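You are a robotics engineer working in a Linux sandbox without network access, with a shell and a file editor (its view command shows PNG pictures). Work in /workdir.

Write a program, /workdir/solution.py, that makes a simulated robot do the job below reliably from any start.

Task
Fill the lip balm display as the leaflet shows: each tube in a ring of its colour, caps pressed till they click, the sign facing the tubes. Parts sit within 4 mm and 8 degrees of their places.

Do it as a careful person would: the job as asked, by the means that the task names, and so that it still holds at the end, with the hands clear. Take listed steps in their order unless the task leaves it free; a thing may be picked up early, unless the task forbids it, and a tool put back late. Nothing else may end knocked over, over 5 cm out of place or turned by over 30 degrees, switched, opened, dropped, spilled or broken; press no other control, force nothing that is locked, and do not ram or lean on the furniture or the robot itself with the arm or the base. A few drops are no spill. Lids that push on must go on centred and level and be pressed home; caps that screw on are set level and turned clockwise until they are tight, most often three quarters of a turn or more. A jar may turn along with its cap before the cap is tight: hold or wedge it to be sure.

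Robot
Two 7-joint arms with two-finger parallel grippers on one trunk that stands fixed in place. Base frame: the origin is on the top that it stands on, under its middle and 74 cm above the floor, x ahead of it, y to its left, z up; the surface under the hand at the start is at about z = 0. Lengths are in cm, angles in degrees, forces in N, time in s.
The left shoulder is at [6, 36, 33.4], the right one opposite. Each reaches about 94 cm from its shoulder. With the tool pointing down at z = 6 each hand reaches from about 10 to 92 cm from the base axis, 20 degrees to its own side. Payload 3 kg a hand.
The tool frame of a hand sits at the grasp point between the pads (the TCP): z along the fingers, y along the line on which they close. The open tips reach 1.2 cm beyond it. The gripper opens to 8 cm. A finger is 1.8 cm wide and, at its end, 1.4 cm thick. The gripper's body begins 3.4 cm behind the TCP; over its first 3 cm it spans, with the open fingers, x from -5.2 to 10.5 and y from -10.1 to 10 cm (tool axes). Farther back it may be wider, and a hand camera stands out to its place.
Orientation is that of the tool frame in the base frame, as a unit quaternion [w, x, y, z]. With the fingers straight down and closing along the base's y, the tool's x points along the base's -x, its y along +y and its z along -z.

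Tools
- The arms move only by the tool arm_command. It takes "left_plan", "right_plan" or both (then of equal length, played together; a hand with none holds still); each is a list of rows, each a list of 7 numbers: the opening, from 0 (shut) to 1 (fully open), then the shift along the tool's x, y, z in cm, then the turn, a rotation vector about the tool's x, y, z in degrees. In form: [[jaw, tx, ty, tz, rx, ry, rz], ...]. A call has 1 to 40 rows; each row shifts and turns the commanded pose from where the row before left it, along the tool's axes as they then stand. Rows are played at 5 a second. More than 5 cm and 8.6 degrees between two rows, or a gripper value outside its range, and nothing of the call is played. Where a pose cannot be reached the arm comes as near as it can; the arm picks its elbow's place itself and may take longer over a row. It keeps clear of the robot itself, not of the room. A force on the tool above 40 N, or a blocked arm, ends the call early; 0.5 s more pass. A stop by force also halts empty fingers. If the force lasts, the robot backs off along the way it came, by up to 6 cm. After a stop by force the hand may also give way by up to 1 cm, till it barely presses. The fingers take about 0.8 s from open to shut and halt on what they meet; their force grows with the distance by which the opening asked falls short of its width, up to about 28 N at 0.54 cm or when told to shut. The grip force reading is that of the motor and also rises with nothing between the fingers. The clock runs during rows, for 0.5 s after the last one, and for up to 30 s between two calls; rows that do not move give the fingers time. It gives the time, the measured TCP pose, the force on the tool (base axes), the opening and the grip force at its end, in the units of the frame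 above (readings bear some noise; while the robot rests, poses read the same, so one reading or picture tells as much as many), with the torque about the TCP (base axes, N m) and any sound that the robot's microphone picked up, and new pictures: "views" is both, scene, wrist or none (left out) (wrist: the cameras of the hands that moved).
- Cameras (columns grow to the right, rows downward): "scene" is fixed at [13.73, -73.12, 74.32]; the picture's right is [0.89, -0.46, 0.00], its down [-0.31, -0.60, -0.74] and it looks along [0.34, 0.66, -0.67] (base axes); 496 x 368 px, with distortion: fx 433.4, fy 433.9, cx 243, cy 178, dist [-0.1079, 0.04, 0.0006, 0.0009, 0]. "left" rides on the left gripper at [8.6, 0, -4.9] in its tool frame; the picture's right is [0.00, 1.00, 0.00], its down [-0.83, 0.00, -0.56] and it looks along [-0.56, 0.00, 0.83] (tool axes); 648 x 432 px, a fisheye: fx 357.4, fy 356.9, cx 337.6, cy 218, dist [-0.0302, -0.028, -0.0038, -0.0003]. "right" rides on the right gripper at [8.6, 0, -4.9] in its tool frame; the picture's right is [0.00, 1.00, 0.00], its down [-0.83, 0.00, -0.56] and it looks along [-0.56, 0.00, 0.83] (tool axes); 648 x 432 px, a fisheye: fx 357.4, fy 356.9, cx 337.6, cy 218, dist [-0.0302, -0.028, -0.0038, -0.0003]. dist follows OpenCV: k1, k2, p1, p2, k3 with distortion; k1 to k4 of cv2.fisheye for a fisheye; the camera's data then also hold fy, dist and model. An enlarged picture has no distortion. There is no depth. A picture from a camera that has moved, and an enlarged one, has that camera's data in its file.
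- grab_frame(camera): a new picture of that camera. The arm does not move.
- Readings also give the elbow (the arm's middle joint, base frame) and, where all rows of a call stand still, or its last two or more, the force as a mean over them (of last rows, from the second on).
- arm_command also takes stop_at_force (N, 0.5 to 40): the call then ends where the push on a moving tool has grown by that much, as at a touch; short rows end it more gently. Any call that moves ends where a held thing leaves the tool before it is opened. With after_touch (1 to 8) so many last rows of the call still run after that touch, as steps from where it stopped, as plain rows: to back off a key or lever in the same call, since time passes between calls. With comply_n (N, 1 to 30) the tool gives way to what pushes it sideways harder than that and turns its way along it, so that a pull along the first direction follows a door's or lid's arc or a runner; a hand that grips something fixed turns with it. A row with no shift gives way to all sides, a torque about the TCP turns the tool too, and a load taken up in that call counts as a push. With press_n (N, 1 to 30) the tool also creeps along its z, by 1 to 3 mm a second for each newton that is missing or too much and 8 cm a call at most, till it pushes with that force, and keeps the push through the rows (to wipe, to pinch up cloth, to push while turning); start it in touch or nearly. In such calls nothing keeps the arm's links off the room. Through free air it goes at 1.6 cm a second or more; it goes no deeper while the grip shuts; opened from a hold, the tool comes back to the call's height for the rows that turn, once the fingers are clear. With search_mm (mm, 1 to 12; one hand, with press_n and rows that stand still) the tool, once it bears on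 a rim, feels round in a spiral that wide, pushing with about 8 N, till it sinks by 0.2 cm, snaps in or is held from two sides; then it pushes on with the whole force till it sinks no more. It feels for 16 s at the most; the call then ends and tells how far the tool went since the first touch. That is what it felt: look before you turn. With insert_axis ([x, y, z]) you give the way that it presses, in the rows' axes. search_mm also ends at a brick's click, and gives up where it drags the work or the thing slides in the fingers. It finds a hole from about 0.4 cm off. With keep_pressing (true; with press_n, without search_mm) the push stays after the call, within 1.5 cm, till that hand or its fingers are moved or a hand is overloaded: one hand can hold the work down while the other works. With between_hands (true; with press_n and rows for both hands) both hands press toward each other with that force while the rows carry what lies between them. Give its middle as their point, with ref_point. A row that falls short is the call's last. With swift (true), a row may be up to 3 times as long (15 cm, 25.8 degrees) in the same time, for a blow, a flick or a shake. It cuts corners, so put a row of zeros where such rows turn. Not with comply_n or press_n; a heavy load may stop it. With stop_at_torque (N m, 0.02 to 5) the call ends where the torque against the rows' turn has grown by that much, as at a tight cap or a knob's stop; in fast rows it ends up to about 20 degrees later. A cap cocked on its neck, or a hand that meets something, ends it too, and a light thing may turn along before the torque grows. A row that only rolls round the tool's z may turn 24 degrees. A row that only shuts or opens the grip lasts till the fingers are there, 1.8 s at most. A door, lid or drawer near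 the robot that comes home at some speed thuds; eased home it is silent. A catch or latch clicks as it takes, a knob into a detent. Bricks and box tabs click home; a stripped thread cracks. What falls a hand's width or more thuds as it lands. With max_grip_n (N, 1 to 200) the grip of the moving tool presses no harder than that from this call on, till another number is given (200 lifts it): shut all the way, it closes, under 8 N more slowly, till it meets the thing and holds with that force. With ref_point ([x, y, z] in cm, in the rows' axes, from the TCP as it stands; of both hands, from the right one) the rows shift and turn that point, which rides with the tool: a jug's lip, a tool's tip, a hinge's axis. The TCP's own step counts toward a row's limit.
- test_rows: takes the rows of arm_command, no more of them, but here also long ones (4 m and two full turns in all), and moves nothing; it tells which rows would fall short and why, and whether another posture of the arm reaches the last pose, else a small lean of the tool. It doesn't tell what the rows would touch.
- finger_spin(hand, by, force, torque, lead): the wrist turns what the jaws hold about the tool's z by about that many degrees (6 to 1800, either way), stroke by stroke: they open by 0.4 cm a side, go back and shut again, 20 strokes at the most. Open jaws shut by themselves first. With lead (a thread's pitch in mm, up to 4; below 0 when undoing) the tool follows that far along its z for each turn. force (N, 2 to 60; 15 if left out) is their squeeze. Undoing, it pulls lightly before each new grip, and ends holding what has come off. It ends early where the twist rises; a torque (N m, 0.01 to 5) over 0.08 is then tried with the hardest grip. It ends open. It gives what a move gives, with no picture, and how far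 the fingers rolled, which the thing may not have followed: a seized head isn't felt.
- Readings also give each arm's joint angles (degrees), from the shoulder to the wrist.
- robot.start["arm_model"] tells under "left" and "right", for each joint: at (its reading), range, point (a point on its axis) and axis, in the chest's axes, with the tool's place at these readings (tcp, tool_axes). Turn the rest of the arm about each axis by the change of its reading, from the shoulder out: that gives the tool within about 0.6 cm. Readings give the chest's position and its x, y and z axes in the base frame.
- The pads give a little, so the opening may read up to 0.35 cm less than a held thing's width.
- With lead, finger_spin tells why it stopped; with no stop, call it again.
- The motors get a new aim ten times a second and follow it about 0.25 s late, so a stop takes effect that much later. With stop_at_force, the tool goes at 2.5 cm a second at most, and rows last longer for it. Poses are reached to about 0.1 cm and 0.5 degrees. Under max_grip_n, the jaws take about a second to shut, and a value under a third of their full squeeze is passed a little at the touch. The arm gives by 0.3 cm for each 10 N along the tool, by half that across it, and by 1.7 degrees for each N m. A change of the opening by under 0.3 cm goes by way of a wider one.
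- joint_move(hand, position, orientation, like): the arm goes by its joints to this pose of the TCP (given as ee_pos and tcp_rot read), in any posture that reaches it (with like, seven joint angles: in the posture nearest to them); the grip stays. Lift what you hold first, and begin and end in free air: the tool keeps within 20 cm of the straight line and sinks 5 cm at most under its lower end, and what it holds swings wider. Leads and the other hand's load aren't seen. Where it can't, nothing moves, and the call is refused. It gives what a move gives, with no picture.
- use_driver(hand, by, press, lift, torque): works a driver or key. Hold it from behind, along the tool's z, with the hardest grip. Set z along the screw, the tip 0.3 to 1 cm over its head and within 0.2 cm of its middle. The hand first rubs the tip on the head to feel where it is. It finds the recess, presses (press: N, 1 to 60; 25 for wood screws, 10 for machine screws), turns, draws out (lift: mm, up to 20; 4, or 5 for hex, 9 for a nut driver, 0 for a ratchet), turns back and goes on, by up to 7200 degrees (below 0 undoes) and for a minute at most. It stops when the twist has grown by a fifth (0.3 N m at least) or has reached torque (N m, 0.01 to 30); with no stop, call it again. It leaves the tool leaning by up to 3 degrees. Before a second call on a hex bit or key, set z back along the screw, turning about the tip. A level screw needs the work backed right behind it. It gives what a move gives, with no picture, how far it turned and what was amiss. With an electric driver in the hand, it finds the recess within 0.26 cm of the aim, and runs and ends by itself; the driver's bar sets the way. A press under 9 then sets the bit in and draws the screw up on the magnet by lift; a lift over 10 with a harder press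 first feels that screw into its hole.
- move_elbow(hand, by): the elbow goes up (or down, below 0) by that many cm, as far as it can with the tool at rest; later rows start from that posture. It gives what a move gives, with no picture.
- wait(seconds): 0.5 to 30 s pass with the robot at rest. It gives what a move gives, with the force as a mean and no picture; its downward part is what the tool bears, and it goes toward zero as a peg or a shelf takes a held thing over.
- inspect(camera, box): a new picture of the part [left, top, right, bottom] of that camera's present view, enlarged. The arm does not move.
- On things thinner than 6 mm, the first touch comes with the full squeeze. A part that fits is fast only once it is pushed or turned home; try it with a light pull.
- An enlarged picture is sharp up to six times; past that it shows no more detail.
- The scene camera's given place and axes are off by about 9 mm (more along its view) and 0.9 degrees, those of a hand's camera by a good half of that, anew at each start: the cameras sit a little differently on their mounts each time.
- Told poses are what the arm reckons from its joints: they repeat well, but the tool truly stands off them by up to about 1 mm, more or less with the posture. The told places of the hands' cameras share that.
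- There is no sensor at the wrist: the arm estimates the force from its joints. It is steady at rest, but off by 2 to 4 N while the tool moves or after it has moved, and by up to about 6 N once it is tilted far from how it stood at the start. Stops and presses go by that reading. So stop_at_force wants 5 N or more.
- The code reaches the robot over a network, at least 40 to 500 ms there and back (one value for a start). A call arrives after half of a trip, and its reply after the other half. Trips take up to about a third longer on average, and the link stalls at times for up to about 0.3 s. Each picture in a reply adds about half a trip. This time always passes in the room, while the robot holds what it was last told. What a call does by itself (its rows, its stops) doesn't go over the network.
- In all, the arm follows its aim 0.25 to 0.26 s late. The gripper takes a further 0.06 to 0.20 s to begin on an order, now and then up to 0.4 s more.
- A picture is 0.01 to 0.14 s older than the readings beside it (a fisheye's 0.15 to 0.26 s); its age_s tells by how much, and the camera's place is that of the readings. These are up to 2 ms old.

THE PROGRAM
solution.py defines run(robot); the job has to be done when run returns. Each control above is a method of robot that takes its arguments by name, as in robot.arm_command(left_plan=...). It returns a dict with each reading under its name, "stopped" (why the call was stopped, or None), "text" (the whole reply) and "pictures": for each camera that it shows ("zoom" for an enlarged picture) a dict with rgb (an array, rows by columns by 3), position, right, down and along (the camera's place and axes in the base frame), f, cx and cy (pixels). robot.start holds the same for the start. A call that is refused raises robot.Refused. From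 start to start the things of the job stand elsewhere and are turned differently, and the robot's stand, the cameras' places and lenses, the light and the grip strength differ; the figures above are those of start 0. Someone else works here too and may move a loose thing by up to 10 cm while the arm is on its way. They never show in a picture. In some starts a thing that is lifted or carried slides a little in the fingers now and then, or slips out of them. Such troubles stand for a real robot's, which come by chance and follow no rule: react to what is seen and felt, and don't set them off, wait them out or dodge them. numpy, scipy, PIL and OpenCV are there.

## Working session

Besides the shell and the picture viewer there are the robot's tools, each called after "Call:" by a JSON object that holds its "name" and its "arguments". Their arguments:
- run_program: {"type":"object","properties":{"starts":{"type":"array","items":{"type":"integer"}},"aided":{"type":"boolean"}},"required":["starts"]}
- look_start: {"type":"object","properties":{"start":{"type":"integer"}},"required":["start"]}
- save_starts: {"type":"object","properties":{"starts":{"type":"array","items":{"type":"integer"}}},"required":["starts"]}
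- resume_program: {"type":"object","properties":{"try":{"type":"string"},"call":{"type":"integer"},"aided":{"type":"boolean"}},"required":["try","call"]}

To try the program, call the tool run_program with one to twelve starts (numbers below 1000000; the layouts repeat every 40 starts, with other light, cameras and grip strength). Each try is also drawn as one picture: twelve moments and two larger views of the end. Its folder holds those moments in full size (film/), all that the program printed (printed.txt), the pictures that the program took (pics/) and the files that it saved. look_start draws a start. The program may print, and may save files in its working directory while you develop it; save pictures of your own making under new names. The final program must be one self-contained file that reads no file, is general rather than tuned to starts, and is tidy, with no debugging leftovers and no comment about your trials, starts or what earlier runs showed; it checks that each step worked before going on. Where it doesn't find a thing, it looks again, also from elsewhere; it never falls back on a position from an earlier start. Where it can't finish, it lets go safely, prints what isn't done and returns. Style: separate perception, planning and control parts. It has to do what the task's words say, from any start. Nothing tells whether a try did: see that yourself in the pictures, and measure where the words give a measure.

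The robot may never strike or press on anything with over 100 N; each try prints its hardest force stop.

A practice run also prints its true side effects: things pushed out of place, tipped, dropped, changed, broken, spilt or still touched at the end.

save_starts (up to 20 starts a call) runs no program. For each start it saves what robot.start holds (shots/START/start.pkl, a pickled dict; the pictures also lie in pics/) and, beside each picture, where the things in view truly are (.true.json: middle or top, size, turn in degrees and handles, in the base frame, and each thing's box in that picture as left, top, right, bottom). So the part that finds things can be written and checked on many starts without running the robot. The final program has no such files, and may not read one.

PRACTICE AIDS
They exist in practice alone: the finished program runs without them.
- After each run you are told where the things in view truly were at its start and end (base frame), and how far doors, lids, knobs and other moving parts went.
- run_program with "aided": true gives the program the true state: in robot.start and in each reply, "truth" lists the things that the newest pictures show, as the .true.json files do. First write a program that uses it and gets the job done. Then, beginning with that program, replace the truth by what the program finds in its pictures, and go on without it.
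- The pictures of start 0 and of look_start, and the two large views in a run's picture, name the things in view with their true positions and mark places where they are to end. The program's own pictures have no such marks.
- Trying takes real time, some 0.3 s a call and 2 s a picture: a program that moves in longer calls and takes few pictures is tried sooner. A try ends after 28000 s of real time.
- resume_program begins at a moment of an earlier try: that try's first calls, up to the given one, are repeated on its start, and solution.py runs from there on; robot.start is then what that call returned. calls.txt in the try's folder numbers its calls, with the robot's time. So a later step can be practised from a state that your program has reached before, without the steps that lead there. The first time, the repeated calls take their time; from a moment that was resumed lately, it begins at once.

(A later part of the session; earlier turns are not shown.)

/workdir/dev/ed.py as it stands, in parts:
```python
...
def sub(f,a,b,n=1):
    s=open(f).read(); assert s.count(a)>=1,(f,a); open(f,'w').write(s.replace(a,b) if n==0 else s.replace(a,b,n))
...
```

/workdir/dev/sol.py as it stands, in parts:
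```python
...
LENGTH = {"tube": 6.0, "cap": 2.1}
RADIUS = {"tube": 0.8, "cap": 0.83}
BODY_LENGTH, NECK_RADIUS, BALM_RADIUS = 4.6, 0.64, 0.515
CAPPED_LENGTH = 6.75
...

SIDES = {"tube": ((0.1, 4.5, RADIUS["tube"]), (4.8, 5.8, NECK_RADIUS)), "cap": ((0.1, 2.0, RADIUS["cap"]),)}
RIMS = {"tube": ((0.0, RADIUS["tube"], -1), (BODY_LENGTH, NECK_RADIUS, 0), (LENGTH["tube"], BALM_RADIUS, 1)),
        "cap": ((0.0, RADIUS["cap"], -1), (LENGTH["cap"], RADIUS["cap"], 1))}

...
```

```bash
cd /workdir/dev; cat rec.py x1.py rp.py ed.py build.py t3.py; ls ../runs
```

```text
# ---- development harness ----
import pickle as _pk, time as _tm, traceback as _tb
np.set_printoptions(precision=2, suppress=True, linewidth=200)
_log = open('log.txt', 'w')
def log(*a):
    print(*a, file=_log, flush=True)
_S = {'truth': None, 'job': None, 'n': 0, 'k': 0, 't': 0}
class Recorder:
    def __init__(s, robot):
        s.r = robot; s.start = robot.start; s.Refused = robot.Refused; s.last = robot.start
        _pk.dump(robot.start, open('start.pkl', 'wb'))
    def __getattr__(s, name):
        def call(**kw):
            rep = getattr(s.r, name)(**kw); _S['k'] += 1; k = _S['k']
            if 'left_ee_pos' in rep: s.last = rep; _S['t'] = rep['t']
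            if rep.get('pictures'):
                job = _S['job']; _S['truth'] = rep.get('truth')
                state = job and dict(scene=replace(job.scene, clutter=None), cams={n: h.camera for n, h in job.hands.items()}, loads={n: h.load for n, h in job.hands.items()})
                _pk.dump(dict(s.last, pictures=rep['pictures'], truth=rep.get('truth'), kw=kw, state=_plain(state)), open(f'p{_S["n"]:03d}.pkl', 'wb'))
                log(f'  #{k} p{_S["n"]:03d}', kw.get('box', '')); _S['n'] += 1
            elif name == 'test_rows':
                if 'every row' not in rep['text']: log(f'  #{k} test', rep['text'][:400])
            else:
                h = 'left' if 'left_plan' in kw or kw.get('hand') == 'left' else 'right'
                rows = kw.get(h + '_plan', [])
                extra = [l for l in rep['text'].split('\n') if not l.startswith(('left_', 'right_', 't:', 'chest', 'left joints', 'right joints'))]
                log(f'  #{k} t{rep["t"]:.0f}', name[:3], h[0], len(rows), {k: v for k, v in kw.items() if 'plan' not in k and k != 'views'} or '',
                    rep[h + '_ee_pos'], 'F', rep[h + '_ft_force'], 'g', rep[h + '_finger_gap'], 'q', [round(q) for q in rep[h + '_joint angles']], *extra)
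            return rep
        return call
def _plain(o):
    import dataclasses
    if dataclasses.is_dataclass(o): return ('@', type(o).__name__, {f.name: _plain(getattr(o, f.name)) for f in dataclasses.fields(o)})
    if isinstance(o, dict): return {k: _plain(v) for k, v in o.items()}
    if isinstance(o, list): return [_plain(v) for v in o]
    return o
def _true(kind, centre):
    key = {'sign': 'sign', 'block': 'block'}.get(kind, 'balm')
    c = [t for t in _S['truth'] or [] if key in t['name'] and (key != 'balm' or 'sign' not in t['name'] and ('cap' in t['name']) == (kind == 'cap'))]
    if not c: return ''
    t = min(c, key=lambda t: norms(centre - t['centre']))
    return f"err {centre - t['centre']} yaw {t.get('yaw')} tilt {t.get('tilt')}"
def _tell(name, say):
    f = globals()[name]
    def g(*a, **k):
        r = f(*a, **k); log('    ' + name, *say(r, *a)); return r
    globals()[name] = g
_tell('measure_part', lambda r, v, p, *a: (p.name, r[0].centre, 'd', r[0].centre - p.centre, f'sup {r[1]:.2f}', _true(p.kind, r[0].centre)))
_tell('measure_sign', lambda r, v, p, *a: (r[0].centre, round(r[0].yaw, 1), f'sup {r[1]:.2f}', _true('sign', r[0].centre)))
_tell('measure_block', lambda r, v, b, *a: (r[0].origin, round(r[0].yaw, 2), 'd', r[0].origin - b.origin, f'sup {r[1]:.2f}', _true('block', r[0].origin + 2.3 * UP)))
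_tell('measure_load', lambda r, v, l, *a: (r[0].centre, round(heading(-r[0].axis[[2, 0]]), 1), 'd', r[0].centre - l.centre, round(angle_between(r[0].axis, l.axis), 1), f'sup {r[1]:.2f}', _true(l.kind, r[0].moved(v[0].tool_axes, v[0].tool_at).centre), 'own', round(angle_between(v[0].tool_axes @ r[0].axis, UP), 1)))
_tell('calibrate', lambda r, c, *a: (c.mount, r[0].origin, round(r[0].yaw, 2), f'sup {r[1]:.2f}'))
_tell('find_parts', lambda r, *a: [f'{p.colour[0]}{"" if p.upright else "L"}({p.centre[0]:.1f},{p.centre[1]:.1f}){p.score:.2f}' for p in r])
def _trace(name, say=lambda *a: ()):
    f = getattr(Job, name)
    def g(s, *a):
        log(f'{name} @{_S["k"]}', *say(*a))
        try: return f(s, *a)
        except Trouble as e:
            if name == 'attempt': log('TROUBLE', e)
            raise
    setattr(Job, name, g)
_trace('attempt', lambda kind, ring, *a: (kind, ring))
_trace('pick', lambda h, g: (h.name, g.thing.name, g.thing.centre, 'pose', g.pose.at, round(g.pose.yaw), g.pose.pitch, 'gap', round(g.gap, 1), 'cost', round(g.cost, 1)))
for _n in ('fit', 'put_down', 'look_round', 'look_everywhere', 'recover', 'get_to_know'): _trace(_n)
def run(robot):
    job = _S['job'] = Job(Recorder(robot))
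    try: job.do()
    except Exception: log(_tb.format_exc()); print(_tb.format_exc()[-600:])
    print('done', sorted(job.scene.tubes), sorted(job.scene.caps), job.sign_fitted, 't', _S['t'], 'pics', _S['n'], 'calls', _S['k'])
import build; build.lib()
import sol
from sol import *
import pickle,time,sys,glob,re
np.set_printoptions(precision=2, suppress=True, linewidth=200)
def q2R(q): return Rotation.from_quat([*q[1:],q[0]]).as_matrix()
def unplain(o):
    if isinstance(o,tuple) and o and isinstance(o[0],str) and o[0]=='@':
        import dataclasses
        c=getattr(sol,o[1]); names={f.name for f in dataclasses.fields(c)}
        return c(**{k:unplain(v) for k,v in o[2].items() if k in names})
    if isinstance(o,dict): return {k:unplain(v) for k,v in o.items()}
    if isinstance(o,list): return [unplain(v) for v in o]
    return o
def pic(d,n,cams=None):
    r=pickle.load(open(f'/workdir/runs/{d}/p{n:03d}.pkl','rb')); st=unplain(r['state']); h=r['kw']['camera']
    v=View(list(r['pictures'].values())[0],(cams or st['cams'])[h],np.array(r[h+'_ee_pos']),q2R(r[h+'_tcp_rot']),r[h+'_finger_gap'])
    v.truth=r['truth']; v.scene=st['scene']; v.load=st['loads'][h]; v.hand=h; v.state=st; v.r=r
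    return v
def overlay(v,pts,col=(255,0,0),im=None,r=1):
    im=v.picture['rgb'].copy() if im is None else im
    for p in v.project(pts): cv2.circle(im,tuple((p*16).astype(int).tolist()),int(16*r),col,-1,cv2.LINE_AA,4)
    return im
def bright(im,top=235):
    return np.clip(im.astype(np.float32)*top/np.percentile(im,99.5),0,255).astype(np.uint8)
def sheet(ims,cols,h=400,name='v.png'):
    ims=[cv2.resize(i,(int(i.shape[1]*h/i.shape[0]),h),interpolation=cv2.INTER_AREA) for i in ims]
    rows=[np.hstack(ims[i:i+cols]) for i in range(0,len(ims),cols)]; w=max(r.shape[1] for r in rows)
    cv2.imwrite('/workdir/dev/'+name,np.vstack([np.pad(r,((0,0),(0,w-r.shape[1]),(0,0))) for r in rows])[...,::-1])
def true_part(v,near,kind):
    c=[t for t in v.truth if 'balm' in t['name'] and 'sign' not in t['name'] and ('cap' in t['name'])==(kind=='cap')]
    return min(c,key=lambda t:norms(np.array(t['centre'])-near))
G,P,L,C=['/workdir/dev/src/'+f for f in ('1_geometry.py','2_perception.py','3_planning.py','4_control.py')]
def sub(f,a,b,n=1):
    s=open(f).read(); assert s.count(a)>=1,(f,a); open(f,'w').write(s.replace(a,b) if n==0 else s.replace(a,b,n))
def cut(f,a,b,new):
    s=open(f).read(); i=s.index(a); j=s.index(b,i) if b else len(s); open(f,'w').write(s[:i]+new+s[j:])
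import glob,sys
def source(extra=()):
    return ''.join(open(f).read() for f in sorted(glob.glob('/workdir/dev/src/*.py')))+''.join(open('/workdir/dev/'+f).read() for f in extra)
def lib():
    open('/workdir/dev/sol.py','w').write(source())
if __name__=='__main__':
    lib(); open('/workdir/solution.py','w').write(source(sys.argv[1:]))
from rp import *
# joint fit of the cap's profile over all close looks at standing caps and all in-hand looks
V=[]
for d in ('013_start40','013_start41','013_start43','013_start46'):
    Ls=open(f'/workdir/runs/{d}/log.txt').read().split('\n')
    for a,b in zip(Ls,Ls[1:]):
        m=re.match(r'  #\d+ p(\d+) \[',a); k=re.match(r'    measure_part white cap \[(.*?)\]',b)
        if m and k: V.append((pic(d,int(m[1])),np.array(k[1].split(),float)))
print(len(V))
def outline(x,view):
    sol.SIDES['cap']=((0.1,0.9,x[2]),(1.0,1.8,x[3])); sol.RIMS['cap']=((0.0,x[2],-1),(x[5],x[4],1))
    return part_outline(Part('cap','white',np.array([x[0],x[1],z]),UP),view.eye)
R=[]
for v,c in V:
    z=c[2]; f=fit_outline([v],outline,[*c[:2],.83,.82,.76,2.1],[.3,.3,.05,.05,.05,.1],[],(0.15,0.1,0.06,0.04)); R.append([*(f.values[:2]-c[:2]),*f.values[2:],f.support])
R=np.array(R); np.set_printoptions(precision=3); print(np.median(R,0),R.std(0))
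ims=[]
for d,n in (('013_start41',57),('013_start41',58),('013_start43',47),('013_start46',41)):
    ims.append(bright(pic(d,n).picture['rgb']))
sheet(ims,4,450)
003_start4
004_start0
005_start0
006_start0
007_start0
008_start0
009_start0
009_start1
009_start10
009_start11
009_start13
009_start14
009_start2
009_start3
009_start4
009_start5
009_start7
009_start9
010_start4
011_start40
011_start42
011_start45
011_start49
011_start53
011_start57
011_start64
011_start65
011_start66
012_start40
013_start40
013_start41
013_start43
013_start46
```

```bash
cd /workdir/runs; ls 013_start43 | head -20; ls 013_start43 | tail -12; ls 013_start43/film; grep -n -E "TROUBLE|^attempt|^pick|look_round|look_every" 013_start43/log.txt | cut -c1-220
```

```text
calls.txt
film
film.png
log.txt
p000.pkl
p001.pkl
p002.pkl
p003.pkl
p004.pkl
p005.pkl
p006.pkl
p007.pkl
p008.pkl
p009.pkl
p010.pkl
p011.pkl
p012.pkl
p013.pkl
p014.pkl
p015.pkl
p082.pkl
p083.pkl
p084.pkl
p085.pkl
p086.pkl
p087.pkl
p088.pkl
p089.pkl
pics
printed.txt
solution.py
start.pkl
00_0s.png
01_28s.png
02_70s.png
03_102s.png
04_144s.png
05_183s.png
06_241s.png
07_304s.png
08_378s.png
09_468s.png
10_617s.png
11_733s.png
58:attempt @45 tube 0
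59:pick @46 left orange tube [ 43.25 -10.5    3.  ] pose [ 43.25 -10.5    4.2 ] 260 0.0 gap 3.2 cost 0.0
87:attempt @66 tube 1
88:pick @67 left purple tube [ 47.54 -15.61   3.  ] pose [ 47.54 -15.61   4.2 ] 240 0.0 gap 3.2 cost 0.0
116:attempt @87 tube 2
117:pick @88 left purple tube [ 39.17 -32.25   3.5 ] pose [ 39.17 -32.25   4.7 ] 250 0.0 gap 3.2 cost 1.1
145:attempt @108 tube 3
146:pick @109 left orange tube [ 39.58 -26.29   3.  ] pose [ 39.58 -26.29   4.2 ] 250 0.0 gap 3.2 cost 0.5
174:attempt @129 cap 0
175:pick @130 left white cap [54.54 -1.57  1.05] pose [54.54 -1.57  1.7 ] 270 0.0 gap 3.3 cost 0.0
206:attempt @153 cap 1
207:pick @154 left white cap [50.54 12.32  1.05] pose [50.54 12.32  1.7 ] 190 0.0 gap 3.3 cost 0.2
238:attempt @177 cap 2
241:pick @180 right white cap [21.    9.33  1.05] pose [21.    9.33  1.7 ] 120 0.0 gap 3.3 cost 0.4
250:look_round @185
259:TROUBLE the white cap does not look as it should
261:attempt @192 cap 2
262:pick @193 right white cap [21.04  9.39  1.05] pose [21.04  9.39  1.7 ] 110 0.0 gap 3.3 cost 0.4
293:attempt @216 cap 3
294:pick @217 right white cap [37.93 12.79  1.55] pose [37.89 12.75  2.2 ] 50 -10.0 gap 3.3 cost 1.6
324:attempt @239 tube 4
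325:pick @240 right green tube [ 51.5  -34.88   3.  ] pose [ 51.5  -34.88   4.2 ] 20 0.0 gap 3.2 cost 0.1
353:attempt @260 tube 5
356:pick @263 left orange tube [ 20.18 -24.14   3.  ] pose [ 20.18 -24.09   4.2 ] 260 -10.0 gap 3.2 cost 2.2
385:attempt @284 tube 6
390:pick @289 right green tube [ 43.25 -51.75   3.  ] pose [ 43.25 -51.75   4.2 ] 20 0.0 gap 3.2 cost 0.5
418:attempt @309 cap 4
419:pick @310 right white cap [25.54 29.6   1.05] pose [25.63 29.55  1.74] 150 -20.0 gap 3.3 cost 4.7
430:look_round @317
442:TROUBLE the white cap does not look as it should
444:attempt @327 cap 4
447:pick @330 left white cap [25.6  29.6   1.05] pose [25.73 29.53  1.79] 330 30.0 gap 3.3 cost 5.1
478:attempt @353 cap 5
479:TROUBLE no white cap can be picked up
482:attempt @354 cap 5
483:TROUBLE no white cap can be picked up
485:attempt @354 cap 5
486:TROUBLE no white cap can be picked up
488:attempt @354 cap 5
489:TROUBLE no white cap can be picked up
491:attempt @354 cap 5
492:TROUBLE no white cap can be picked up
494:attempt @354 cap 5
495:TROUBLE no white cap can be picked up
```

```bash
cd /workdir/runs; sed -n '/^attempt @[0-9]* tube 1/,/^attempt @[0-9]* tube 2/p' 013_start41/log.txt | cut -c1-260;  sed -n '/^attempt @[0-9]* cap 1/,/^attempt @[0-9]* cap 2/p' 013_start41/log.txt | cut -c1-260; sed -n '/^attempt @[0-9]* sign/,$p' 013_start41/log.txt | cut -c1-260
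```

```text
attempt @68 tube 1
  #69 t145 arm r 9  [22.22, 0.58, 30.98] F [-0.5, -1.2, 0.8] g 2.22 q [42, -26, 23, 147, 12, 58, -56]
  #70 t151 arm r 23  [31.56, -66.56, 32.13] F [-0.6, 0.8, -2.3] g 2.22 q [-33, -27, -16, 146, -9, 59, 7]
  #71 t152 arm l 3  [31.78, 66.62, 31.02] F [1.0, -1.4, 0.9] g 8.0 q [0, -35, -46, 146, -28, 63, 22]
  #72 t154 joi l 0 {'hand': 'left', 'position': [31.78, 66.62, 31.02], 'orientation': [-0.001, -0.422, 0.907, 0.0], 'like': [-50.043205059579506, -23.52612403500843, -0.00043413451388365544, 146.49589633356683, -0.0029775345089106306, 57.03168130015216, -0.035
pick @73 left purple tube [40.79 -3.96  3.  ] pose [40.79 -3.96  4.2 ] 250 0.0 gap 3.2 cost 0.0
  #74 t160 arm l 26  [38.91, -8.75, 11.38] F [0.4, -0.2, -0.7] g 3.21 q [16, 27, 37, 125, -27, 36, -38]
  #75 p025 
    find_parts pL(41.0,-3.9)0.37
    measure_part purple tube [40.85 -3.82  2.98] d [ 0.07  0.15 -0.02] sup 0.75 err [-0.15  0.08 -0.02] yaw 24.0 tilt 0
  #76 t162 arm l 4  [40.81, -3.77, 8.02] F [0.3, -0.6, -1.4] g 3.21 q [12, 28, 34, 130, -31, 30, -40]
  #77 p026 [216, 137, 460, 381]
    measure_part purple tube [40.89 -3.83  2.98] d [ 0.04 -0.01 -0.01] sup 0.83 err [-0.11  0.07 -0.02] yaw 24.0 tilt 0
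  #78 t163 arm l 3  [40.93, -3.83, 7.74] F [0.8, 0.1, -1.0] g 3.21 q [12, 28, 34, 130, -31, 30, -40]
  #79 t166 arm l 10 {'stop_at_force': 8.0} [40.98, -3.85, 4.16] F [0.4, 0.3, 0.7] g 3.21 q [16, 33, 29, 128, -35, 27, -37]
  #80 t167 arm l 2  [40.98, -3.85, 4.16] F [0.4, 0.3, 0.7] g 1.51 q [16, 33, 29, 128, -35, 27, -37]
  #81 t168 arm l 6  [40.91, -3.83, 7.65] F [0.0, 0.0, -2.3] g 1.51 q [13, 28, 33, 130, -31, 30, -40]
fit @81
  #83 t170 arm l 3  [40.93, -3.88, 12.18] F [0.0, -0.7, -2.8] g 1.51 q [9, 22, 39, 131, -25, 34, -44]
  #84 t172 arm l 8  [24.17, -7.26, 14.98] F [0.1, -0.1, -0.2] g 1.51 q [2, 12, 63, 143, -19, 33, -76]
  #85 p027 
    measure_load [-0.28 -0.08  1.34] -1.5 d [-0.27 -0.08  0.16] 1.6 sup 0.96 err [-0.22  0.01 -0.16] yaw -24.0 tilt 0 own 1.5
    measure_block [25.99 -8.79 -0.14] -17.43 d [-0.04  0.11 -0.03] sup 0.99 err [-0.11  0.01 -0.14] yaw -18.0 tilt 0
  #86 t174 arm l 5  [24.32, -7.08, 10.2] F [0.1, -0.6, -1.3] g 1.51 q [14, 20, 49, 142, -35, 30, -65]
  #87 p028 [213, 173, 457, 417]
    measure_load [-0.2  -0.08  1.26] -0.9 d [ 0.08 -0.01 -0.08] 0.5 sup 0.90 err [-0.17  0.04 -0.17] yaw -24.0 tilt 2 own 0.6
    measure_block [25.94 -8.83 -0.13] -17.42 d [-0.06 -0.04  0.  ] sup 0.82 err [-0.16 -0.03 -0.13] yaw -18.0 tilt 0
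  #88 t175 arm l 3  [24.27, -7.25, 9.56] F [-0.3, -0.1, 0.2] g 1.51 q [15, 21, 48, 141, -37, 28, -64]
  #89 t176 arm l 3  [24.19, -7.2, 9.07] F [-0.2, 0.1, 1.1] g 1.51 q [15, 22, 47, 141, -37, 28, -63]
  #90 t179 arm l 12 {'stop_at_force': 9.0} [24.2, -7.2, 7.17] F [-0.4, 1.5, 6.9] g 1.51 q [18, 25, 43, 140, -42, 27, -61]
  #91 t181 arm l 2  [24.17, -7.2, 7.18] F [-0.2, -0.5, 0.9] g 2.22 q [19, 25, 43, 140, -42, 27, -61]
  #92 t183 arm l 6  [24.24, -7.15, 12.01] F [-0.2, -1.1, -3.3] g 2.22 q [10, 17, 54, 142, -30, 31, -69]
  #93 p029 [222, 133, 448, 359]
attempt @93 tube 2
attempt @167 cap 1
pick @168 left white cap [45.61  1.75  1.05] pose [45.61  1.75  1.7 ] 250 0.0 gap 3.3 cost 0.0
  #169 t298 arm l 10  [43.96, -2.92, 10.15] F [-1.0, -0.1, 0.1] g 3.29 q [29, 22, 16, 128, -12, 31, -56]
  #170 t299 arm l 3  [43.85, -2.93, 8.75] F [0.1, 0.8, 1.7] g 3.29 q [30, 24, 15, 128, -13, 29, -55]
  #171 p045 
    find_parts w(45.5,1.7)0.89 wL(41.5,7.2)0.67
    measure_part white cap [45.63  1.85  1.03] d [ 0.01  0.1  -0.02] sup 0.60 err [-0.07  0.05 -0.07] yaw 25.0 tilt 0
  #172 t301 arm l 4  [45.58, 1.87, 5.59] F [0.3, -0.4, -1.5] g 3.29 q [26, 26, 13, 131, -14, 24, -59]
  #173 t302 arm l 3  [45.63, 1.87, 4.06] F [0.9, 0.1, 0.0] g 3.29 q [27, 28, 12, 131, -16, 22, -58]
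  #174 p046 [259, 223, 413, 377]
    measure_part white cap [45.68  1.82  1.04] d [ 0.06 -0.03  0.  ] sup 0.40 err [-0.02  0.02 -0.06] yaw 25.0 tilt 0
look_round @174
  #175 t304 arm l 3  [45.64, 1.81, 8.58] F [-0.1, 1.1, -1.2] g 3.29 q [24, 22, 15, 132, -13, 27, -60]
  #176 t307 arm l 14  [54.94, -1.61, 22.47] F [-0.2, 0.0, -1.7] g 3.29 q [6, 22, 34, 110, -15, 52, -152]
  #177 p047 
  #178 t310 arm l 15  [46.8, 8.75, 18.33] F [2.8, -1.7, -1.5] g 3.29 q [9, 4, 24, 139, -2, 38, -65]
  #179 p048 
  #180 t316 arm l 23  [42.09, -4.46, 18.33] F [0.3, 1.7, 0.1] g 3.29 q [32, 12, 16, 128, -5, 41, 112]
  #181 p049 
    find_parts w(39.0,10.8)0.64 w(45.6,1.8)0.67 w(41.6,6.4)0.53
TROUBLE the white cap does not look as it should
recover @181
attempt @181 cap 1
pick @182 left white cap [45.57  1.79  1.05] pose [45.57  1.79  1.7 ] 240 0.0 gap 3.3 cost 0.0
  #183 t322 arm l 25  [43.15, -2.5, 10.24] F [0.0, 1.5, 0.5] g 3.29 q [8, 25, 36, 129, -28, 33, -54]
  #184 t324 arm l 3  [43.03, -2.54, 8.75] F [-0.1, 1.7, 0.6] g 3.29 q [9, 27, 35, 129, -30, 32, -53]
  #185 p050 
    find_parts w(45.5,1.8)0.91 w(41.5,6.6)0.57
    measure_part white cap [45.63  1.89  1.03] d [ 0.05  0.1  -0.02] sup 0.63 err [-0.07  0.09 -0.07] yaw 25.0 tilt 0
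  #186 t326 arm l 4  [45.61, 1.91, 5.55] F [-1.0, -0.5, 0.5] g 3.29 q [6, 30, 31, 130, -34, 27, -56]
  #187 t327 arm l 3  [45.65, 1.89, 4.1] F [-1.7, -1.3, 0.0] g 3.29 q [8, 32, 29, 129, -35, 26, -54]
  #188 p051 [259, 221, 413, 375]
    measure_part white cap [45.66  1.81  1.04] d [ 0.03 -0.08  0.  ] sup 0.40 err [-0.04  0.01 -0.06] yaw 25.0 tilt 0
look_round @188
  #189 t328 arm l 3  [45.63, 1.83, 8.6] F [0.0, -1.3, -0.8] g 3.29 q [4, 26, 35, 131, -29, 30, -59]
  #190 t331 arm l 13  [54.82, -1.56, 22.5] F [-0.1, 0.0, -1.4] g 3.29 q [-12, 30, 56, 110, -30, 56, -143]
  #191 p052 
  #192 t335 arm l 15  [46.87, 8.79, 18.34] F [1.2, -0.6, -1.0] g 3.29 q [-13, 6, 47, 139, -6, 38, -62]
  #193 p053 
  #194 t340 arm l 23  [42.03, -4.36, 18.29] F [1.7, -0.1, -0.2] g 3.29 q [16, 13, 32, 128, -11, 41, 116]
  #195 p054 
    find_parts w(45.6,1.8)0.69 w(38.9,10.8)0.50 w(41.6,6.4)0.52
TROUBLE the white cap does not look as it should
recover @195
attempt @195 cap 1
  #196 t343 arm l 7  [39.27, -1.38, 30.98] F [0.0, -0.3, -1.0] g 3.29 q [14, -8, 34, 130, 5, 57, 104]
  #197 t348 arm l 23  [31.96, 66.64, 31.96] F [1.3, -2.8, 0.0] g 3.29 q [-25, -27, -23, 146, -12, 60, 10]
pick @198 right white cap [45.57  1.79  1.05] pose [45.57  1.79  1.7 ] 90 0.0 gap 3.3 cost 0.0
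  #199 t354 arm r 26  [45.64, 6.76, 15.4] F [-1.6, -0.6, 0.2] g 3.3 q [14, 24, 34, 120, -19, 42, -30]
  #200 t356 arm r 4  [45.58, 6.83, 10.7] F [-2.4, 0.2, 0.0] g 3.3 q [17, 29, 30, 119, -24, 38, -27]
  #201 p055 
    find_parts w(45.6,1.8)0.96 w(41.5,6.4)0.90 w(38.9,10.7)0.86
    measure_part white cap [45.7   1.71  1.04] d [ 0.13 -0.08 -0.01] sup 0.85 err [ 0.   -0.09 -0.06] yaw 25.0 tilt 0
  #202 t358 arm r 5  [45.62, 1.7, 4.05] F [0.4, -1.0, 0.5] g 3.3 q [16, 33, 24, 125, -30, 27, -26]
  #203 p056 [257, 221, 413, 377]
    measure_part white cap [45.7   1.81  1.02] d [-0.01  0.1  -0.02] sup 0.57 err [-0.    0.01 -0.08] yaw 25.0 tilt 0
  #204 t359 arm r 3  [45.73, 1.78, 3.68] F [0.0, -1.0, 1.6] g 3.3 q [17, 34, 24, 125, -30, 27, -26]
  #205 t361 arm r 6 {'stop_at_force': 8.0} [45.75, 1.84, 1.75] F [0.8, -0.1, 1.4] g 3.3 q [19, 37, 22, 124, -32, 25, -24]
  #206 t362 arm r 2  [45.7, 1.77, 1.75] F [0.7, -1.1, 0.9] g 1.57 q [19, 37, 22, 123, -32, 26, -24]
  #207 t364 arm r 6  [45.71, 1.83, 5.24] F [-1.5, -0.2, -0.5] g 1.57 q [16, 32, 25, 125, -29, 29, -26]
fit @207
  #209 t365 arm r 3  [45.71, 1.83, 8.28] F [-2.5, -0.8, 1.4] g 1.57 q [14, 28, 28, 126, -25, 32, -29]
  #210 t368 arm r 10  [24.11, -7.16, 17.18] F [-1.3, -2.0, 0.4] g 1.57 q [21, -23, 43, 165, 27, 36, -74]
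  #211 p057 
    measure_load [-0.27 -0.01  0.98] 3.3 d [-0.23 -0.01  0.25] 3.6 sup 0.83 err [-0.08  0.19 -0.3 ] yaw 47.0 tilt 0 own 3.5
    measure_block [26.09 -8.9  -0.08] -17.65 d [ 0.08 -0.11  0.04] sup 0.95 err [-0.01 -0.1  -0.08] yaw -18.0 tilt 0
  #212 t369 arm r 5  [24.33, -7.61, 12.38] F [0.8, -0.9, -0.2] g 1.57 q [20, -11, 43, 167, 30, 21, -77]
  #213 p058 [206, 168, 470, 432]
    measure_load [-0.31 -0.    0.96] 4.0 d [-0.04  0.01 -0.02] 0.7 sup 0.78 err [-0.1   0.23 -0.26] yaw 47.0 tilt 4 own 0.6
    measure_part purple tube [24.19 -7.22  5.93] d [-0.01  0.03  0.01] sup 0.93 err [-0.01 -0.02 -0.07] yaw -24.0 tilt 0
  #214 t371 arm r 3  [24.38, -7.58, 11.67] F [-1.8, -0.7, 0.0] g 1.57 q [19, -9, 44, 167, 29, 19, -77]
  #215 t372 arm r 3  [24.28, -7.54, 11.31] F [-1.9, -0.6, 0.8] g 1.57 q [19, -8, 44, 168, 29, 17, -77]
  #216 t374 arm r 9 {'stop_at_force': 9.0} [24.33, -7.53, 9.8] F [-0.9, -1.1, 0.7] g 1.57 q [16, -3, 45, 167, 23, 14, -73]
  #217 t376 arm r 6  [24.43, -7.42, 9.3] F [-3.2, -1.6, 16.4] g 1.57 q [15, -1, 45, 167, 20, 12, -71] heard: snap
  #218 t377 arm r 3  [24.36, -7.56, 9.36] F [-1.0, 0.1, 2.3] g 1.57 q [16, -2, 45, 168, 20, 12, -72]
  #219 t378 arm r 2  [24.36, -7.56, 9.25] F [0.2, -0.3, 1.1] g 2.26 q [16, -1, 45, 168, 20, 12, -71]
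  #220 t380 arm r 6  [24.3, -7.6, 14.29] F [-1.4, -0.3, 1.0] g 2.26 q [22, -16, 41, 167, 32, 26, -79]
  #221 p059 [220, 131, 454, 365]
attempt @221 cap 2
attempt @439 sign None
  #440 t710 arm r 8  [36.68, -10.39, 31.01] F [-0.9, 0.3, 0.6] g 2.26 q [-6, -33, 43, 146, 25, 62, -93]
  #441 t711 arm r 3  [36.65, -10.25, 31.0] F [-1.6, 1.5, 0.2] g 2.26 q [-6, -33, 43, 146, 25, 62, -93]
  #442 t713 joi r 0 {'hand': 'right', 'position': [36.65, -10.25, 31.0], 'orientation': [0.001, 0.833, -0.554, -0.002], 'like': [40.00950600112385, -23.532168598313458, -0.00034678683731044176, 146.4798743911083, 0.006921658509556347, 57.04762902963784, -72.99
pick @443 right sign [43.43 18.51  6.41] pose [43.43 18.51 11.11] 90 0.0 gap 2.0 cost 0.0
  #444 t716 arm r 12  [37.45, 18.48, 19.03] F [-0.2, 0.6, 0.7] g 1.96 q [50, 24, 11, 108, -6, 49, -26]
  #445 p106 
  #446 t718 arm r 4  [43.49, 18.47, 19.15] F [-1.7, -0.2, 1.8] g 1.96 q [47, 28, 10, 101, -6, 51, -31]
  #447 p107 
    measure_sign [43.52 18.36  6.41] -90.1 sup 0.90 err [ 0.02 -0.14 -0.09] yaw -90.0 tilt 0
  #448 t719 arm r 4  [43.5, 18.38, 14.43] F [-0.8, -2.3, 0.7] g 1.96 q [49, 33, 8, 101, -6, 47, -31]
  #449 t721 arm r 3  [43.48, 18.38, 14.09] F [0.0, -0.9, 0.7] g 1.96 q [48, 33, 8, 102, -6, 46, -31]
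  #450 t723 arm r 9 {'stop_at_force': 8.0} [43.56, 18.38, 11.18] F [-1.1, 0.0, -0.1] g 1.96 q [48, 36, 8, 101, -6, 43, -31]
  #451 t724 arm r 2  [43.56, 18.38, 11.18] F [-1.5, 0.0, 0.2] g 0.36 q [48, 36, 8, 101, -6, 43, -31]
  #452 t726 arm r 6  [43.51, 18.35, 14.63] F [-1.7, -1.0, -0.3] g 0.36 q [48, 32, 8, 102, -6, 47, -30]
fit @452
  #454 t727 arm r 3  [43.48, 18.37, 19.14] F [-1.3, 1.0, -1.3] g 0.36 q [48, 28, 9, 100, -5, 52, -31]
  #455 t730 arm r 12  [27.7, -3.48, 21.58] F [0.3, 1.8, 0.0] g 0.36 q [43, -17, 14, 156, 6, 41, -110]
  #456 p108 
    measure_load [-0.15  0.03  4.94] 0.9 d [-0.16 -0.01  0.17] 0.9 sup 0.86 err [-0.03 -0.07 -0.26] yaw -18.0 tilt 0 own 1.1
    measure_block [26.07 -8.89 -0.1 ] -17.72 d [-0.03  0.02  0.  ] sup 0.95 err [-0.03 -0.09 -0.1 ] yaw -18.0 tilt 0
  #457 t732 arm r 5  [28.01, -3.6, 16.83] F [-0.4, 0.5, 0.9] g 0.36 q [42, -9, 14, 157, 6, 32, -111]
  #458 p109 
    measure_load [-0.12  0.06  5.  ] 1.0 d [0.02 0.03 0.06] 0.1 sup 0.84 err [-0.09 -0.08 -0.27] yaw -18.0 tilt 1 own 0.3
    measure_block [26.05 -8.92 -0.1 ] -17.72 d [-0.03 -0.03  0.  ] sup 0.96 err [-0.05 -0.12 -0.1 ] yaw -18.0 tilt 0
  #459 t733 arm r 3  [28.0, -3.6, 16.32] F [0.2, 0.1, 0.4] g 0.36 q [42, -8, 14, 157, 6, 31, -111]
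  #460 t734 arm r 3  [27.99, -3.6, 15.9] F [-0.7, -1.1, -0.2] g 0.36 q [42, -8, 14, 157, 6, 31, -111]
  #461 t737 arm r 12 {'stop_at_force': 9.0} [27.9, -3.55, 13.79] F [-1.2, -0.9, 1.8] g 0.36 q [42, -4, 15, 158, 4, 26, -110]
  #462 t738 arm r 2  [27.89, -3.57, 13.76] F [-0.4, 0.7, 1.6] g 1.06 q [42, -4, 15, 158, 4, 26, -110]
  #463 t740 arm r 6  [27.91, -3.55, 18.78] F [-1.2, 0.0, 1.0] g 1.06 q [42, -12, 14, 157, 6, 36, -112]
  #464 p110 [247, 100, 433, 286]
  #465 t742 arm r 6  [28.64, -3.0, 31.01] F [-0.5, -2.5, 0.8] g 1.06 q [43, -25, 12, 147, 6, 58, -112]
  #466 t748 arm r 29  [31.52, -66.68, 32.04] F [-0.5, -0.4, 2.4] g 1.06 q [-34, -26, -16, 146, -8, 59, 6]
```

View /workdir/runs/013_start43/film.png

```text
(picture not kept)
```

```bash
cd /workdir/dev; cat > t.py <<'E'
from ed import *
sub(P,'''SIDES = {"tube": ((0.1, 4.5, RADIUS["tube"]), (4.8, 5.8, NECK_RADIUS)), "cap": ((0.1, 2.0, RADIUS["cap"]),)}''','''SIDES = {"tube": ((0.1, 4.5, RADIUS["tube"]), (4.8, 5.8, NECK_RADIUS)), "cap": ((0.1, 1.8, RADIUS["cap"]),)}''')
sub(P,'''(LENGTH["cap"], RADIUS["cap"], 1))}''','''(LENGTH["cap"], CROWN_RADIUS, 1))}''')
sub(G,'''RADIUS = {"tube": 0.8, "cap": 0.83}
BODY_LENGTH, NECK_RADIUS, BALM_RADIUS = 4.6, 0.64, 0.515''','''RADIUS = {"tube": 0.8, "cap": 0.82}
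BODY_LENGTH, NECK_RADIUS, BALM_RADIUS, CROWN_RADIUS = 4.6, 0.64, 0.515, 0.74''')
E
python t.py; sed -n 418,500p ../runs/013_start43/log.txt | cut -c1-250; cat tplan.py; cat tsurvey.py
```

```text
attempt @309 cap 4
pick @310 right white cap [25.54 29.6   1.05] pose [25.63 29.55  1.74] 150 -20.0 gap 3.3 cost 4.7
  #311 t580 arm r 3  [35.23, -3.89, 11.7] F [0.2, 0.2, 0.5] g 3.3 q [6, 8, 39, 149, -8, 26, 64]
  #312 t586 arm r 23  [25.63, 29.54, 11.86] F [0.2, 0.3, 0.2] g 3.3 q [20, 62, 61, 96, -42, 50, -59]
  #313 t587 arm r 3  [25.73, 29.51, 8.67] F [-0.2, 1.0, 0.0] g 3.3 q [21, 65, 59, 95, -44, 48, -60]
  #314 p080 
    find_parts w(32.5,30.2)0.87 w(29.0,30.3)0.83 w(25.5,29.8)0.79 wL(27.8,18.9)0.45 w(29.7,20.3)0.38 wL(30.6,39.2)0.39 w(25.5,39.8)0.29 wL(27.0,38.3)0.27
    measure_part white cap [25.76 29.63  1.03] d [ 0.22  0.03 -0.02] sup 0.58 err [ 0.16 -0.07 -0.07] yaw -169.0 tilt 0
  #315 t590 arm r 3  [25.75, 29.6, 5.85] F [-0.5, -0.2, 0.4] g 3.3 q [23, 67, 56, 94, -45, 46, -60]
  #316 t591 arm r 3  [25.89, 29.63, 4.37] F [0.4, 0.2, 0.9] g 3.3 q [24, 68, 55, 93, -45, 45, -60]
  #317 p081 [258, 192, 422, 356]
    measure_part white cap [25.75 29.59  1.01] d [-0.01 -0.04 -0.02] sup 0.43 err [ 0.15 -0.11 -0.09] yaw -169.0 tilt 0
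look_round @317
  #318 t593 arm r 3  [25.9, 29.66, 7.38] F [-0.2, 0.9, 0.1] g 3.3 q [22, 66, 57, 94, -44, 47, -61]
  #319 t597 arm r 12  [25.4, 10.11, 30.98] F [0.0, 0.3, 0.5] g 3.3 q [-30, 33, 105, 128, -35, 66, -56]
  #320 t598 arm r 3  [25.36, 10.03, 31.0] F [0.2, 1.0, 0.5] g 3.3 q [-30, 33, 105, 128, -35, 66, -57]
  #321 t602 joi r 0 {'hand': 'right', 'position': [25.36, 10.03, 31.0], 'orientation': [0.001, 0.966, -0.26, 0.0], 'like': [67.56919881086347, -7.087240960963656, -0.0006842651365521523, 130.2230935970266, -0.002786349088844668, 56.85452137475162, -8
  #322 t605 arm r 11  [23.86, 19.85, 22.5] F [0.6, 0.2, 0.3] g 3.3 q [68, 14, 5, 117, -1, 50, -7]
  #323 p082 
  #324 t609 arm r 10  [33.12, 23.21, 22.55] F [-0.7, 0.0, -0.3] g 3.3 q [58, 24, 8, 102, -4, 54, -72]
  #325 p083 
  #326 t612 arm r 8  [35.31, 29.61, 22.48] F [0.1, 0.6, 1.2] g 3.3 q [55, 37, 15, 82, -10, 62, -109]
  #327 p084 
    find_parts w(25.6,29.6)0.84 w(32.5,30.2)0.77 w(29.1,30.2)0.80 wL(27.5,37.9)0.24 wL(34.6,35.6)0.21 wL(32.6,35.9)0.23
TROUBLE the white cap does not look as it should
recover @327
attempt @327 cap 4
  #328 t618 arm r 10  [26.38, 9.65, 30.89] F [0.7, 0.6, 0.3] g 3.3 q [47, -7, 19, 130, 3, 56, -116]
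  #329 t624 arm r 31  [31.69, -66.6, 32.11] F [0.7, 0.5, -0.9] g 3.3 q [-26, -27, -22, 146, -12, 60, 10]
pick @330 left white cap [25.6  29.6   1.05] pose [25.73 29.53  1.79] 330 30.0 gap 3.3 cost 5.1
  #331 t629 arm l 16  [25.69, 29.54, 10.23] F [-0.3, -1.9, 0.1] g 3.3 q [-39, -23, 71, 170, 24, 53, -26]
  #332 t630 arm l 3  [25.68, 29.47, 8.82] F [-0.4, -1.1, 0.5] g 3.3 q [-45, -18, 76, 170, 21, 48, -23]
  #333 p085 
    find_parts w(25.8,29.5)0.96 w(29.0,30.4)0.79 w(31.9,36.8)0.22 wL(27.4,38.1)0.21 wL(25.0,40.5)0.22
    measure_part white cap [25.58 29.72  1.05] d [-0.02  0.12  0.  ] sup 0.93 err [-0.02  0.02 -0.05] yaw -169.0 tilt 0
  #334 t633 arm l 4  [25.76, 29.66, 4.41] F [0.4, -2.8, -0.4] g 3.3 q [-87, -15, 117, 168, 20, 38, -21]
  #335 p086 [264, 257, 404, 397]
    measure_part white cap [25.6  29.74  1.03] d [ 0.02  0.02 -0.02] sup 0.54 err [-0.    0.04 -0.07] yaw -169.0 tilt 0
  #336 t636 arm l 3  [25.77, 29.66, 4.13] F [0.7, -2.8, -0.4] g 3.3 q [-89, -16, 120, 168, 22, 37, -23]
  #337 t638 arm l 7 {'stop_at_force': 8.0} [25.71, 29.66, 1.76] F [1.1, -1.9, 1.4] g 3.3 q [-98, -22, 132, 166, 32, 34, -30]
  #338 t639 arm l 2  [25.7, 29.67, 1.75] F [0.8, -1.5, 1.2] g 1.56 q [-98, -22, 133, 166, 32, 35, -30]
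  #339 t642 arm l 6  [25.69, 29.7, 5.27] F [1.2, -1.0, 0.5] g 1.56 q [-80, -12, 109, 169, 16, 39, -18]
fit @339
  #341 t644 arm l 3  [25.71, 29.69, 9.82] F [2.1, 0.7, -0.1] g 1.56 q [-40, -21, 70, 170, 22, 51, -24]
  #342 t648 arm l 16  [33.4, -12.93, 15.59] F [-0.4, 0.2, 0.9] g 1.56 q [-85, -40, 133, 100, 41, 85, 10]
  #343 p087 
    measure_load [-0.22  0.01  0.74] -32.9 d [0.04 0.01 0.05] 2.7 sup 0.68 err [-0.07  0.05 -0.06] yaw -160.0 tilt 1 own 2.4
    measure_block [30.19 -7.52  0.01] 78.73 d [-0.06  0.05  0.09] sup 0.98 err [-0.01 -0.02  0.01] yaw 79.0 tilt 0
  #344 t650 arm l 5  [33.69, -12.93, 10.39] F [-0.8, -0.7, 1.4] g 1.56 q [-88, -46, 136, 98, 45, 85, 8]
  #345 p088 [207, 174, 465, 432]
    measure_load [-0.25  0.05  0.73] -33.5 d [-0.03  0.04 -0.01] 0.6 sup 0.61 err [ 0.04  0.08 -0.06] yaw -160.0 tilt 3 own 0.8
    measure_part green tube [ 33.44 -12.83   4.22] d [0.03 0.02 0.02] sup 0.75 err [0.04 0.07 0.02] yaw 67.0 tilt 0
  #346 t652 arm l 3  [33.59, -12.97, 9.77] F [0.7, -0.8, 2.3] g 1.56 q [-89, -48, 136, 97, 45, 85, 7]
  #347 t654 arm l 3  [33.61, -12.97, 9.45] F [0.5, -0.8, 1.7] g 1.56 q [-89, -48, 136, 97, 46, 85, 7]
  #348 t657 arm l 9 {'stop_at_force': 9.0} [33.66, -12.95, 7.78] F [-0.1, -1.5, 1.9] g 1.56 q [-90, -49, 138, 97, 46, 84, 7]
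  #349 t659 arm l 6  [33.81, -13.06, 7.52] F [-0.2, -1.3, 15.0] g 1.56 q [-90, -50, 138, 97, 46, 84, 7] heard: snap
  #350 t660 arm l 3  [33.71, -12.98, 7.56] F [1.9, -3.3, 0.3] g 1.56 q [-90, -49, 138, 97, 46, 83, 7]
  #351 t662 arm l 2  [33.63, -12.94, 7.56] F [0.2, -1.5, 0.2] g 2.28 q [-90, -49, 138, 97, 46, 84, 7]
  #352 t664 arm l 6  [33.61, -12.94, 12.52] F [-0.7, -1.4, 0.5] g 2.28 q [-88, -45, 135, 98, 44, 88, 8]
  #353 p089 [231, 208, 443, 420]
attempt @353 cap 5
TROUBLE no white cap can be picked up
recover @353
  #354 t694 arm l 6  [33.61, -12.97, 16.56] F [-0.3, -1.8, 1.0] g 2.28 q [-87, -41, 134, 97, 41, 90, 10]
attempt @354 cap 5
TROUBLE no white cap can be picked up
recover @354
attempt @354 cap 5
TROUBLE no white cap can be picked up
recover @354
attempt @354 cap 5
TROUBLE no white cap can be picked up
recover @354
attempt @354 cap 5
TROUBLE no white cap can be picked up
recover @354
attempt @354 cap 5
TROUBLE no white cap can be picked up
recover @354
  #355 t727 arm l 8  [35.33, -4.55, 31.03] F [1.2, -2.6, -0.8] g 2.28 q [-59, 16, 116, 129, -16, 59, 45]
  #356 t732 arm l 24  [31.93, 66.64, 31.61] F [0.3, -0.7, 2.7] g 2.28 q [-156, 60, 118, 142, -50, 82, 41]
import build; build.lib()
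from sol import *
import pickle,time,sys
from truth import things
np.set_printoptions(precision=1, suppress=True, linewidth=200)
st=pickle.load(open('/workdir/shots/0/start.pkl','rb'))
arms=[Arm(h,st['arm_model'][h],np.array(st['chest position'])) for h in HANDS]
def scene(i):
    sc=Scene(robot_shapes(arms))
    for t in things(i):
        c=np.array(t['centre'],float); n=t['name']
        if n=='display block': sc.block=Block(c*[1,1,0],t['yaw'])
        elif 'sign' in n: sc.sign=Sign(c,about_z(t.get('yaw',-90))); sc.holder=sc.sign.holder()
        elif 'leaflet' in n: pass
        elif 'cap' in n: sc.loose.append(Part('cap','white',c,UP if t.get('tilt',0)<20 else direction({2:0,4:45,5:0,25:0}.get(i,0))))
        else: sc.loose.append(Part('tube',n.split()[0],c,UP))
    sc.colours='orange purple purple orange green orange green'.split()
    if sc.sign:
        ax=about_y(LEAFLET_LEAN); half=np.array([7,21.5,15.]); foot=np.array([54.35 if max(p.centre[0] for p in sc.loose if p.centre[1]<sc.sign.centre[1]-31)>47 or sc.sign.centre[0]>41 else 49.35,sc.sign.centre[1]-52,0])
        sc.leaflet=Box(foot+ax@(half*[1,0,1]),ax,half)
    return sc
LOG=[];NP={}
def do(i):
    sc=scene(i); pl=Planner(arms,sc); out=[]; t0=time.time()
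    for row in ROWS:
        for kind in ('tube','cap'):
            for ring in row:
                seat=sc.block.seat(ring,kind,'')
                for n in range(3):
                    c=[p for p in sc.loose if p.kind==kind and (kind=='cap' or p.colour==sc.colours[ring])]
                    if not c: out.append('?'); break
                    tr=pl.transfers(c,seat,ring,lambda t:False)
                    if not tr: out.append(f'FAIL{[p.centre for p in c]}'); sc.loose.remove(c[0]); break
                    g=tr[0].grasp; pose=tr[0].goal; sc.loose.remove(g.thing); LOG.append((i,g.arm.name,g.pose.at,g.pose.yaw,g.pose.pitch,g.gap))
                    if tr[0].seats: out.append(f'{g.arm.name[0]}{tr[0].cost:.0f}'); NP[g.pose.pitch]=NP.get(g.pose.pitch,0)+1; break
                    q=g.load.moved(pose.axes,pose.at)
                    if q.axis[2]>.9: q=replace(q,axis=UP)
                    sc.loose.append(q); out.append(f'[{g.arm.name[0]}{g.thing.centre[:2]}p{g.pose.pitch:.0f}>{pose.pitch:.0f} c{g.cost:.1f}]')
                (sc.tubes if kind=='tube' else sc.caps).add(ring)
    if sc.sign:
        tr=pl.transfers([sc.sign],sc.block.sign_seat(),None,lambda t:False)
        out.append(f'S{tr[0].grasp.arm.name[0]}{tr[0].grasp.pose.pitch:.0f}c{tr[0].cost:.1f}' if tr else 'SIGNFAIL')
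    out=[o for o in out if len(o)>2 or o[-1] in '56789']; print(i,' '.join(out),f'{time.time()-t0:.0f}s',flush=True)
if __name__=='__main__':
    print(len(finger_points(3.0)),len(body_points()))
    for i in sys.argv[1:]: do(int(i))
    print(NP); pickle.dump(LOG,open(f'plan{sys.argv[1]}.pkl','wb'))
from tcal import *
from truth import things
def prepared(d):
    st,arms,cams,R,V,sc=load(d)
    cal=pickle.load(open(f'/workdir/runs/{d}/cal.pkl','rb'))
    for h in HANDS: cams[h].mount=cal[h][0]
    for v in V: v.remount()
    sc.block=cal['left'][1]
    tr=list({(t['name'],tuple(t['centre'])):t for r in R for t in (r['truth'] or [])}.values()) or things(int(d.split('start')[1])%40)
    return V,sc,tr
def compare(parts,tr):
    good=[];bad=[];left=[t for t in tr if 'balm' in t['name'] and 'sign' not in t['name']]
    for p in parts:
        m=[t for t in left if np.linalg.norm(p.centre-t['centre'])<.8 and (p.colour in t['name'] or p.kind=='cap'==t['name'][-3:]) and (t['tilt']<20)==p.upright]
        if m: left.remove(m[0]); good.append((p.score,np.linalg.norm(p.centre-m[0]['centre'])))
        else: bad.append(p)
    good=np.array(good); print('   found',len(good),'min scores',np.sort(good[:,0])[:3],'max err',good[:,1].max().round(2),'missed',[(t['name'],t['centre']) for t in left],'false',[(p.name,p.centre,p.upright,round(p.score,2)) for p in bad])
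def survey(d):
    V,sc,tr=prepared(d); V=V[:12]; T=[time.time()]
    sc.colours=ring_colours(V,sc.block); print(d,''.join(c[0] for c in sc.colours),end=' ')
    sc.sign=find_sign(V,sc); T.append(time.time()); ts=[t for t in tr if 'sign' in t['name']][0]
    if sc.sign: sc.holder=sc.sign.holder(); print('sign',sc.sign.centre-ts['centre'],round(wrap(sc.sign.yaw-ts['yaw']),1),end=' ')
    sc.leaflet=find_leaflet(V,sc); sc.trays=find_trays(V,sc); T.append(time.time())
    sc.loose=find_parts(V,sc); T.append(time.time())
    sc.clutter=find_clutter(V,sc); T.append(time.time()); print('t',np.diff(T))
    compare(sc.loose,tr)
    return sc,V
def draw(sc,V):
    P=Grid.plane(0.); im=np.zeros(Grid.SHAPE+(3,)); n=np.zeros(Grid.SHAPE)
    for v in V:
        m=v.sample(v.open_to([]),P)*np.exp(-np.linalg.norm(P-v.eye,axis=-1)/2+20); im+=v.sample(v.picture['rgb'].astype(np.float32),P)*m[...,None]; n+=m
    im=im/(n[...,None]+1e-30)
    for k,g in enumerate(sc.clutter.gaps): im[(g<0)&(ndimage.maximum_filter(g,3)>0)]=[(0,0,255),(0,255,255),(0,255,0),(255,255,0),(255,0,0)][k]
    for s in sc.solids():
        d=s.distance(P+.6*UP); im[(d<0)&(d>-.3)]=(255,0,255)
    return np.clip(im,0,255).astype(np.uint8)[::-1,::-1,::-1]
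if __name__=='__main__':
    ims=[draw(*survey(s)) for s in sys.argv[1:]]
    while len(ims)%2: ims.append(ims[0]*0)
    cv2.imwrite('v.png',cv2.resize(np.vstack([np.hstack(ims[i:i+2]) for i in range(0,len(ims),2)]),None,fx=1.6,fy=1.6))
```

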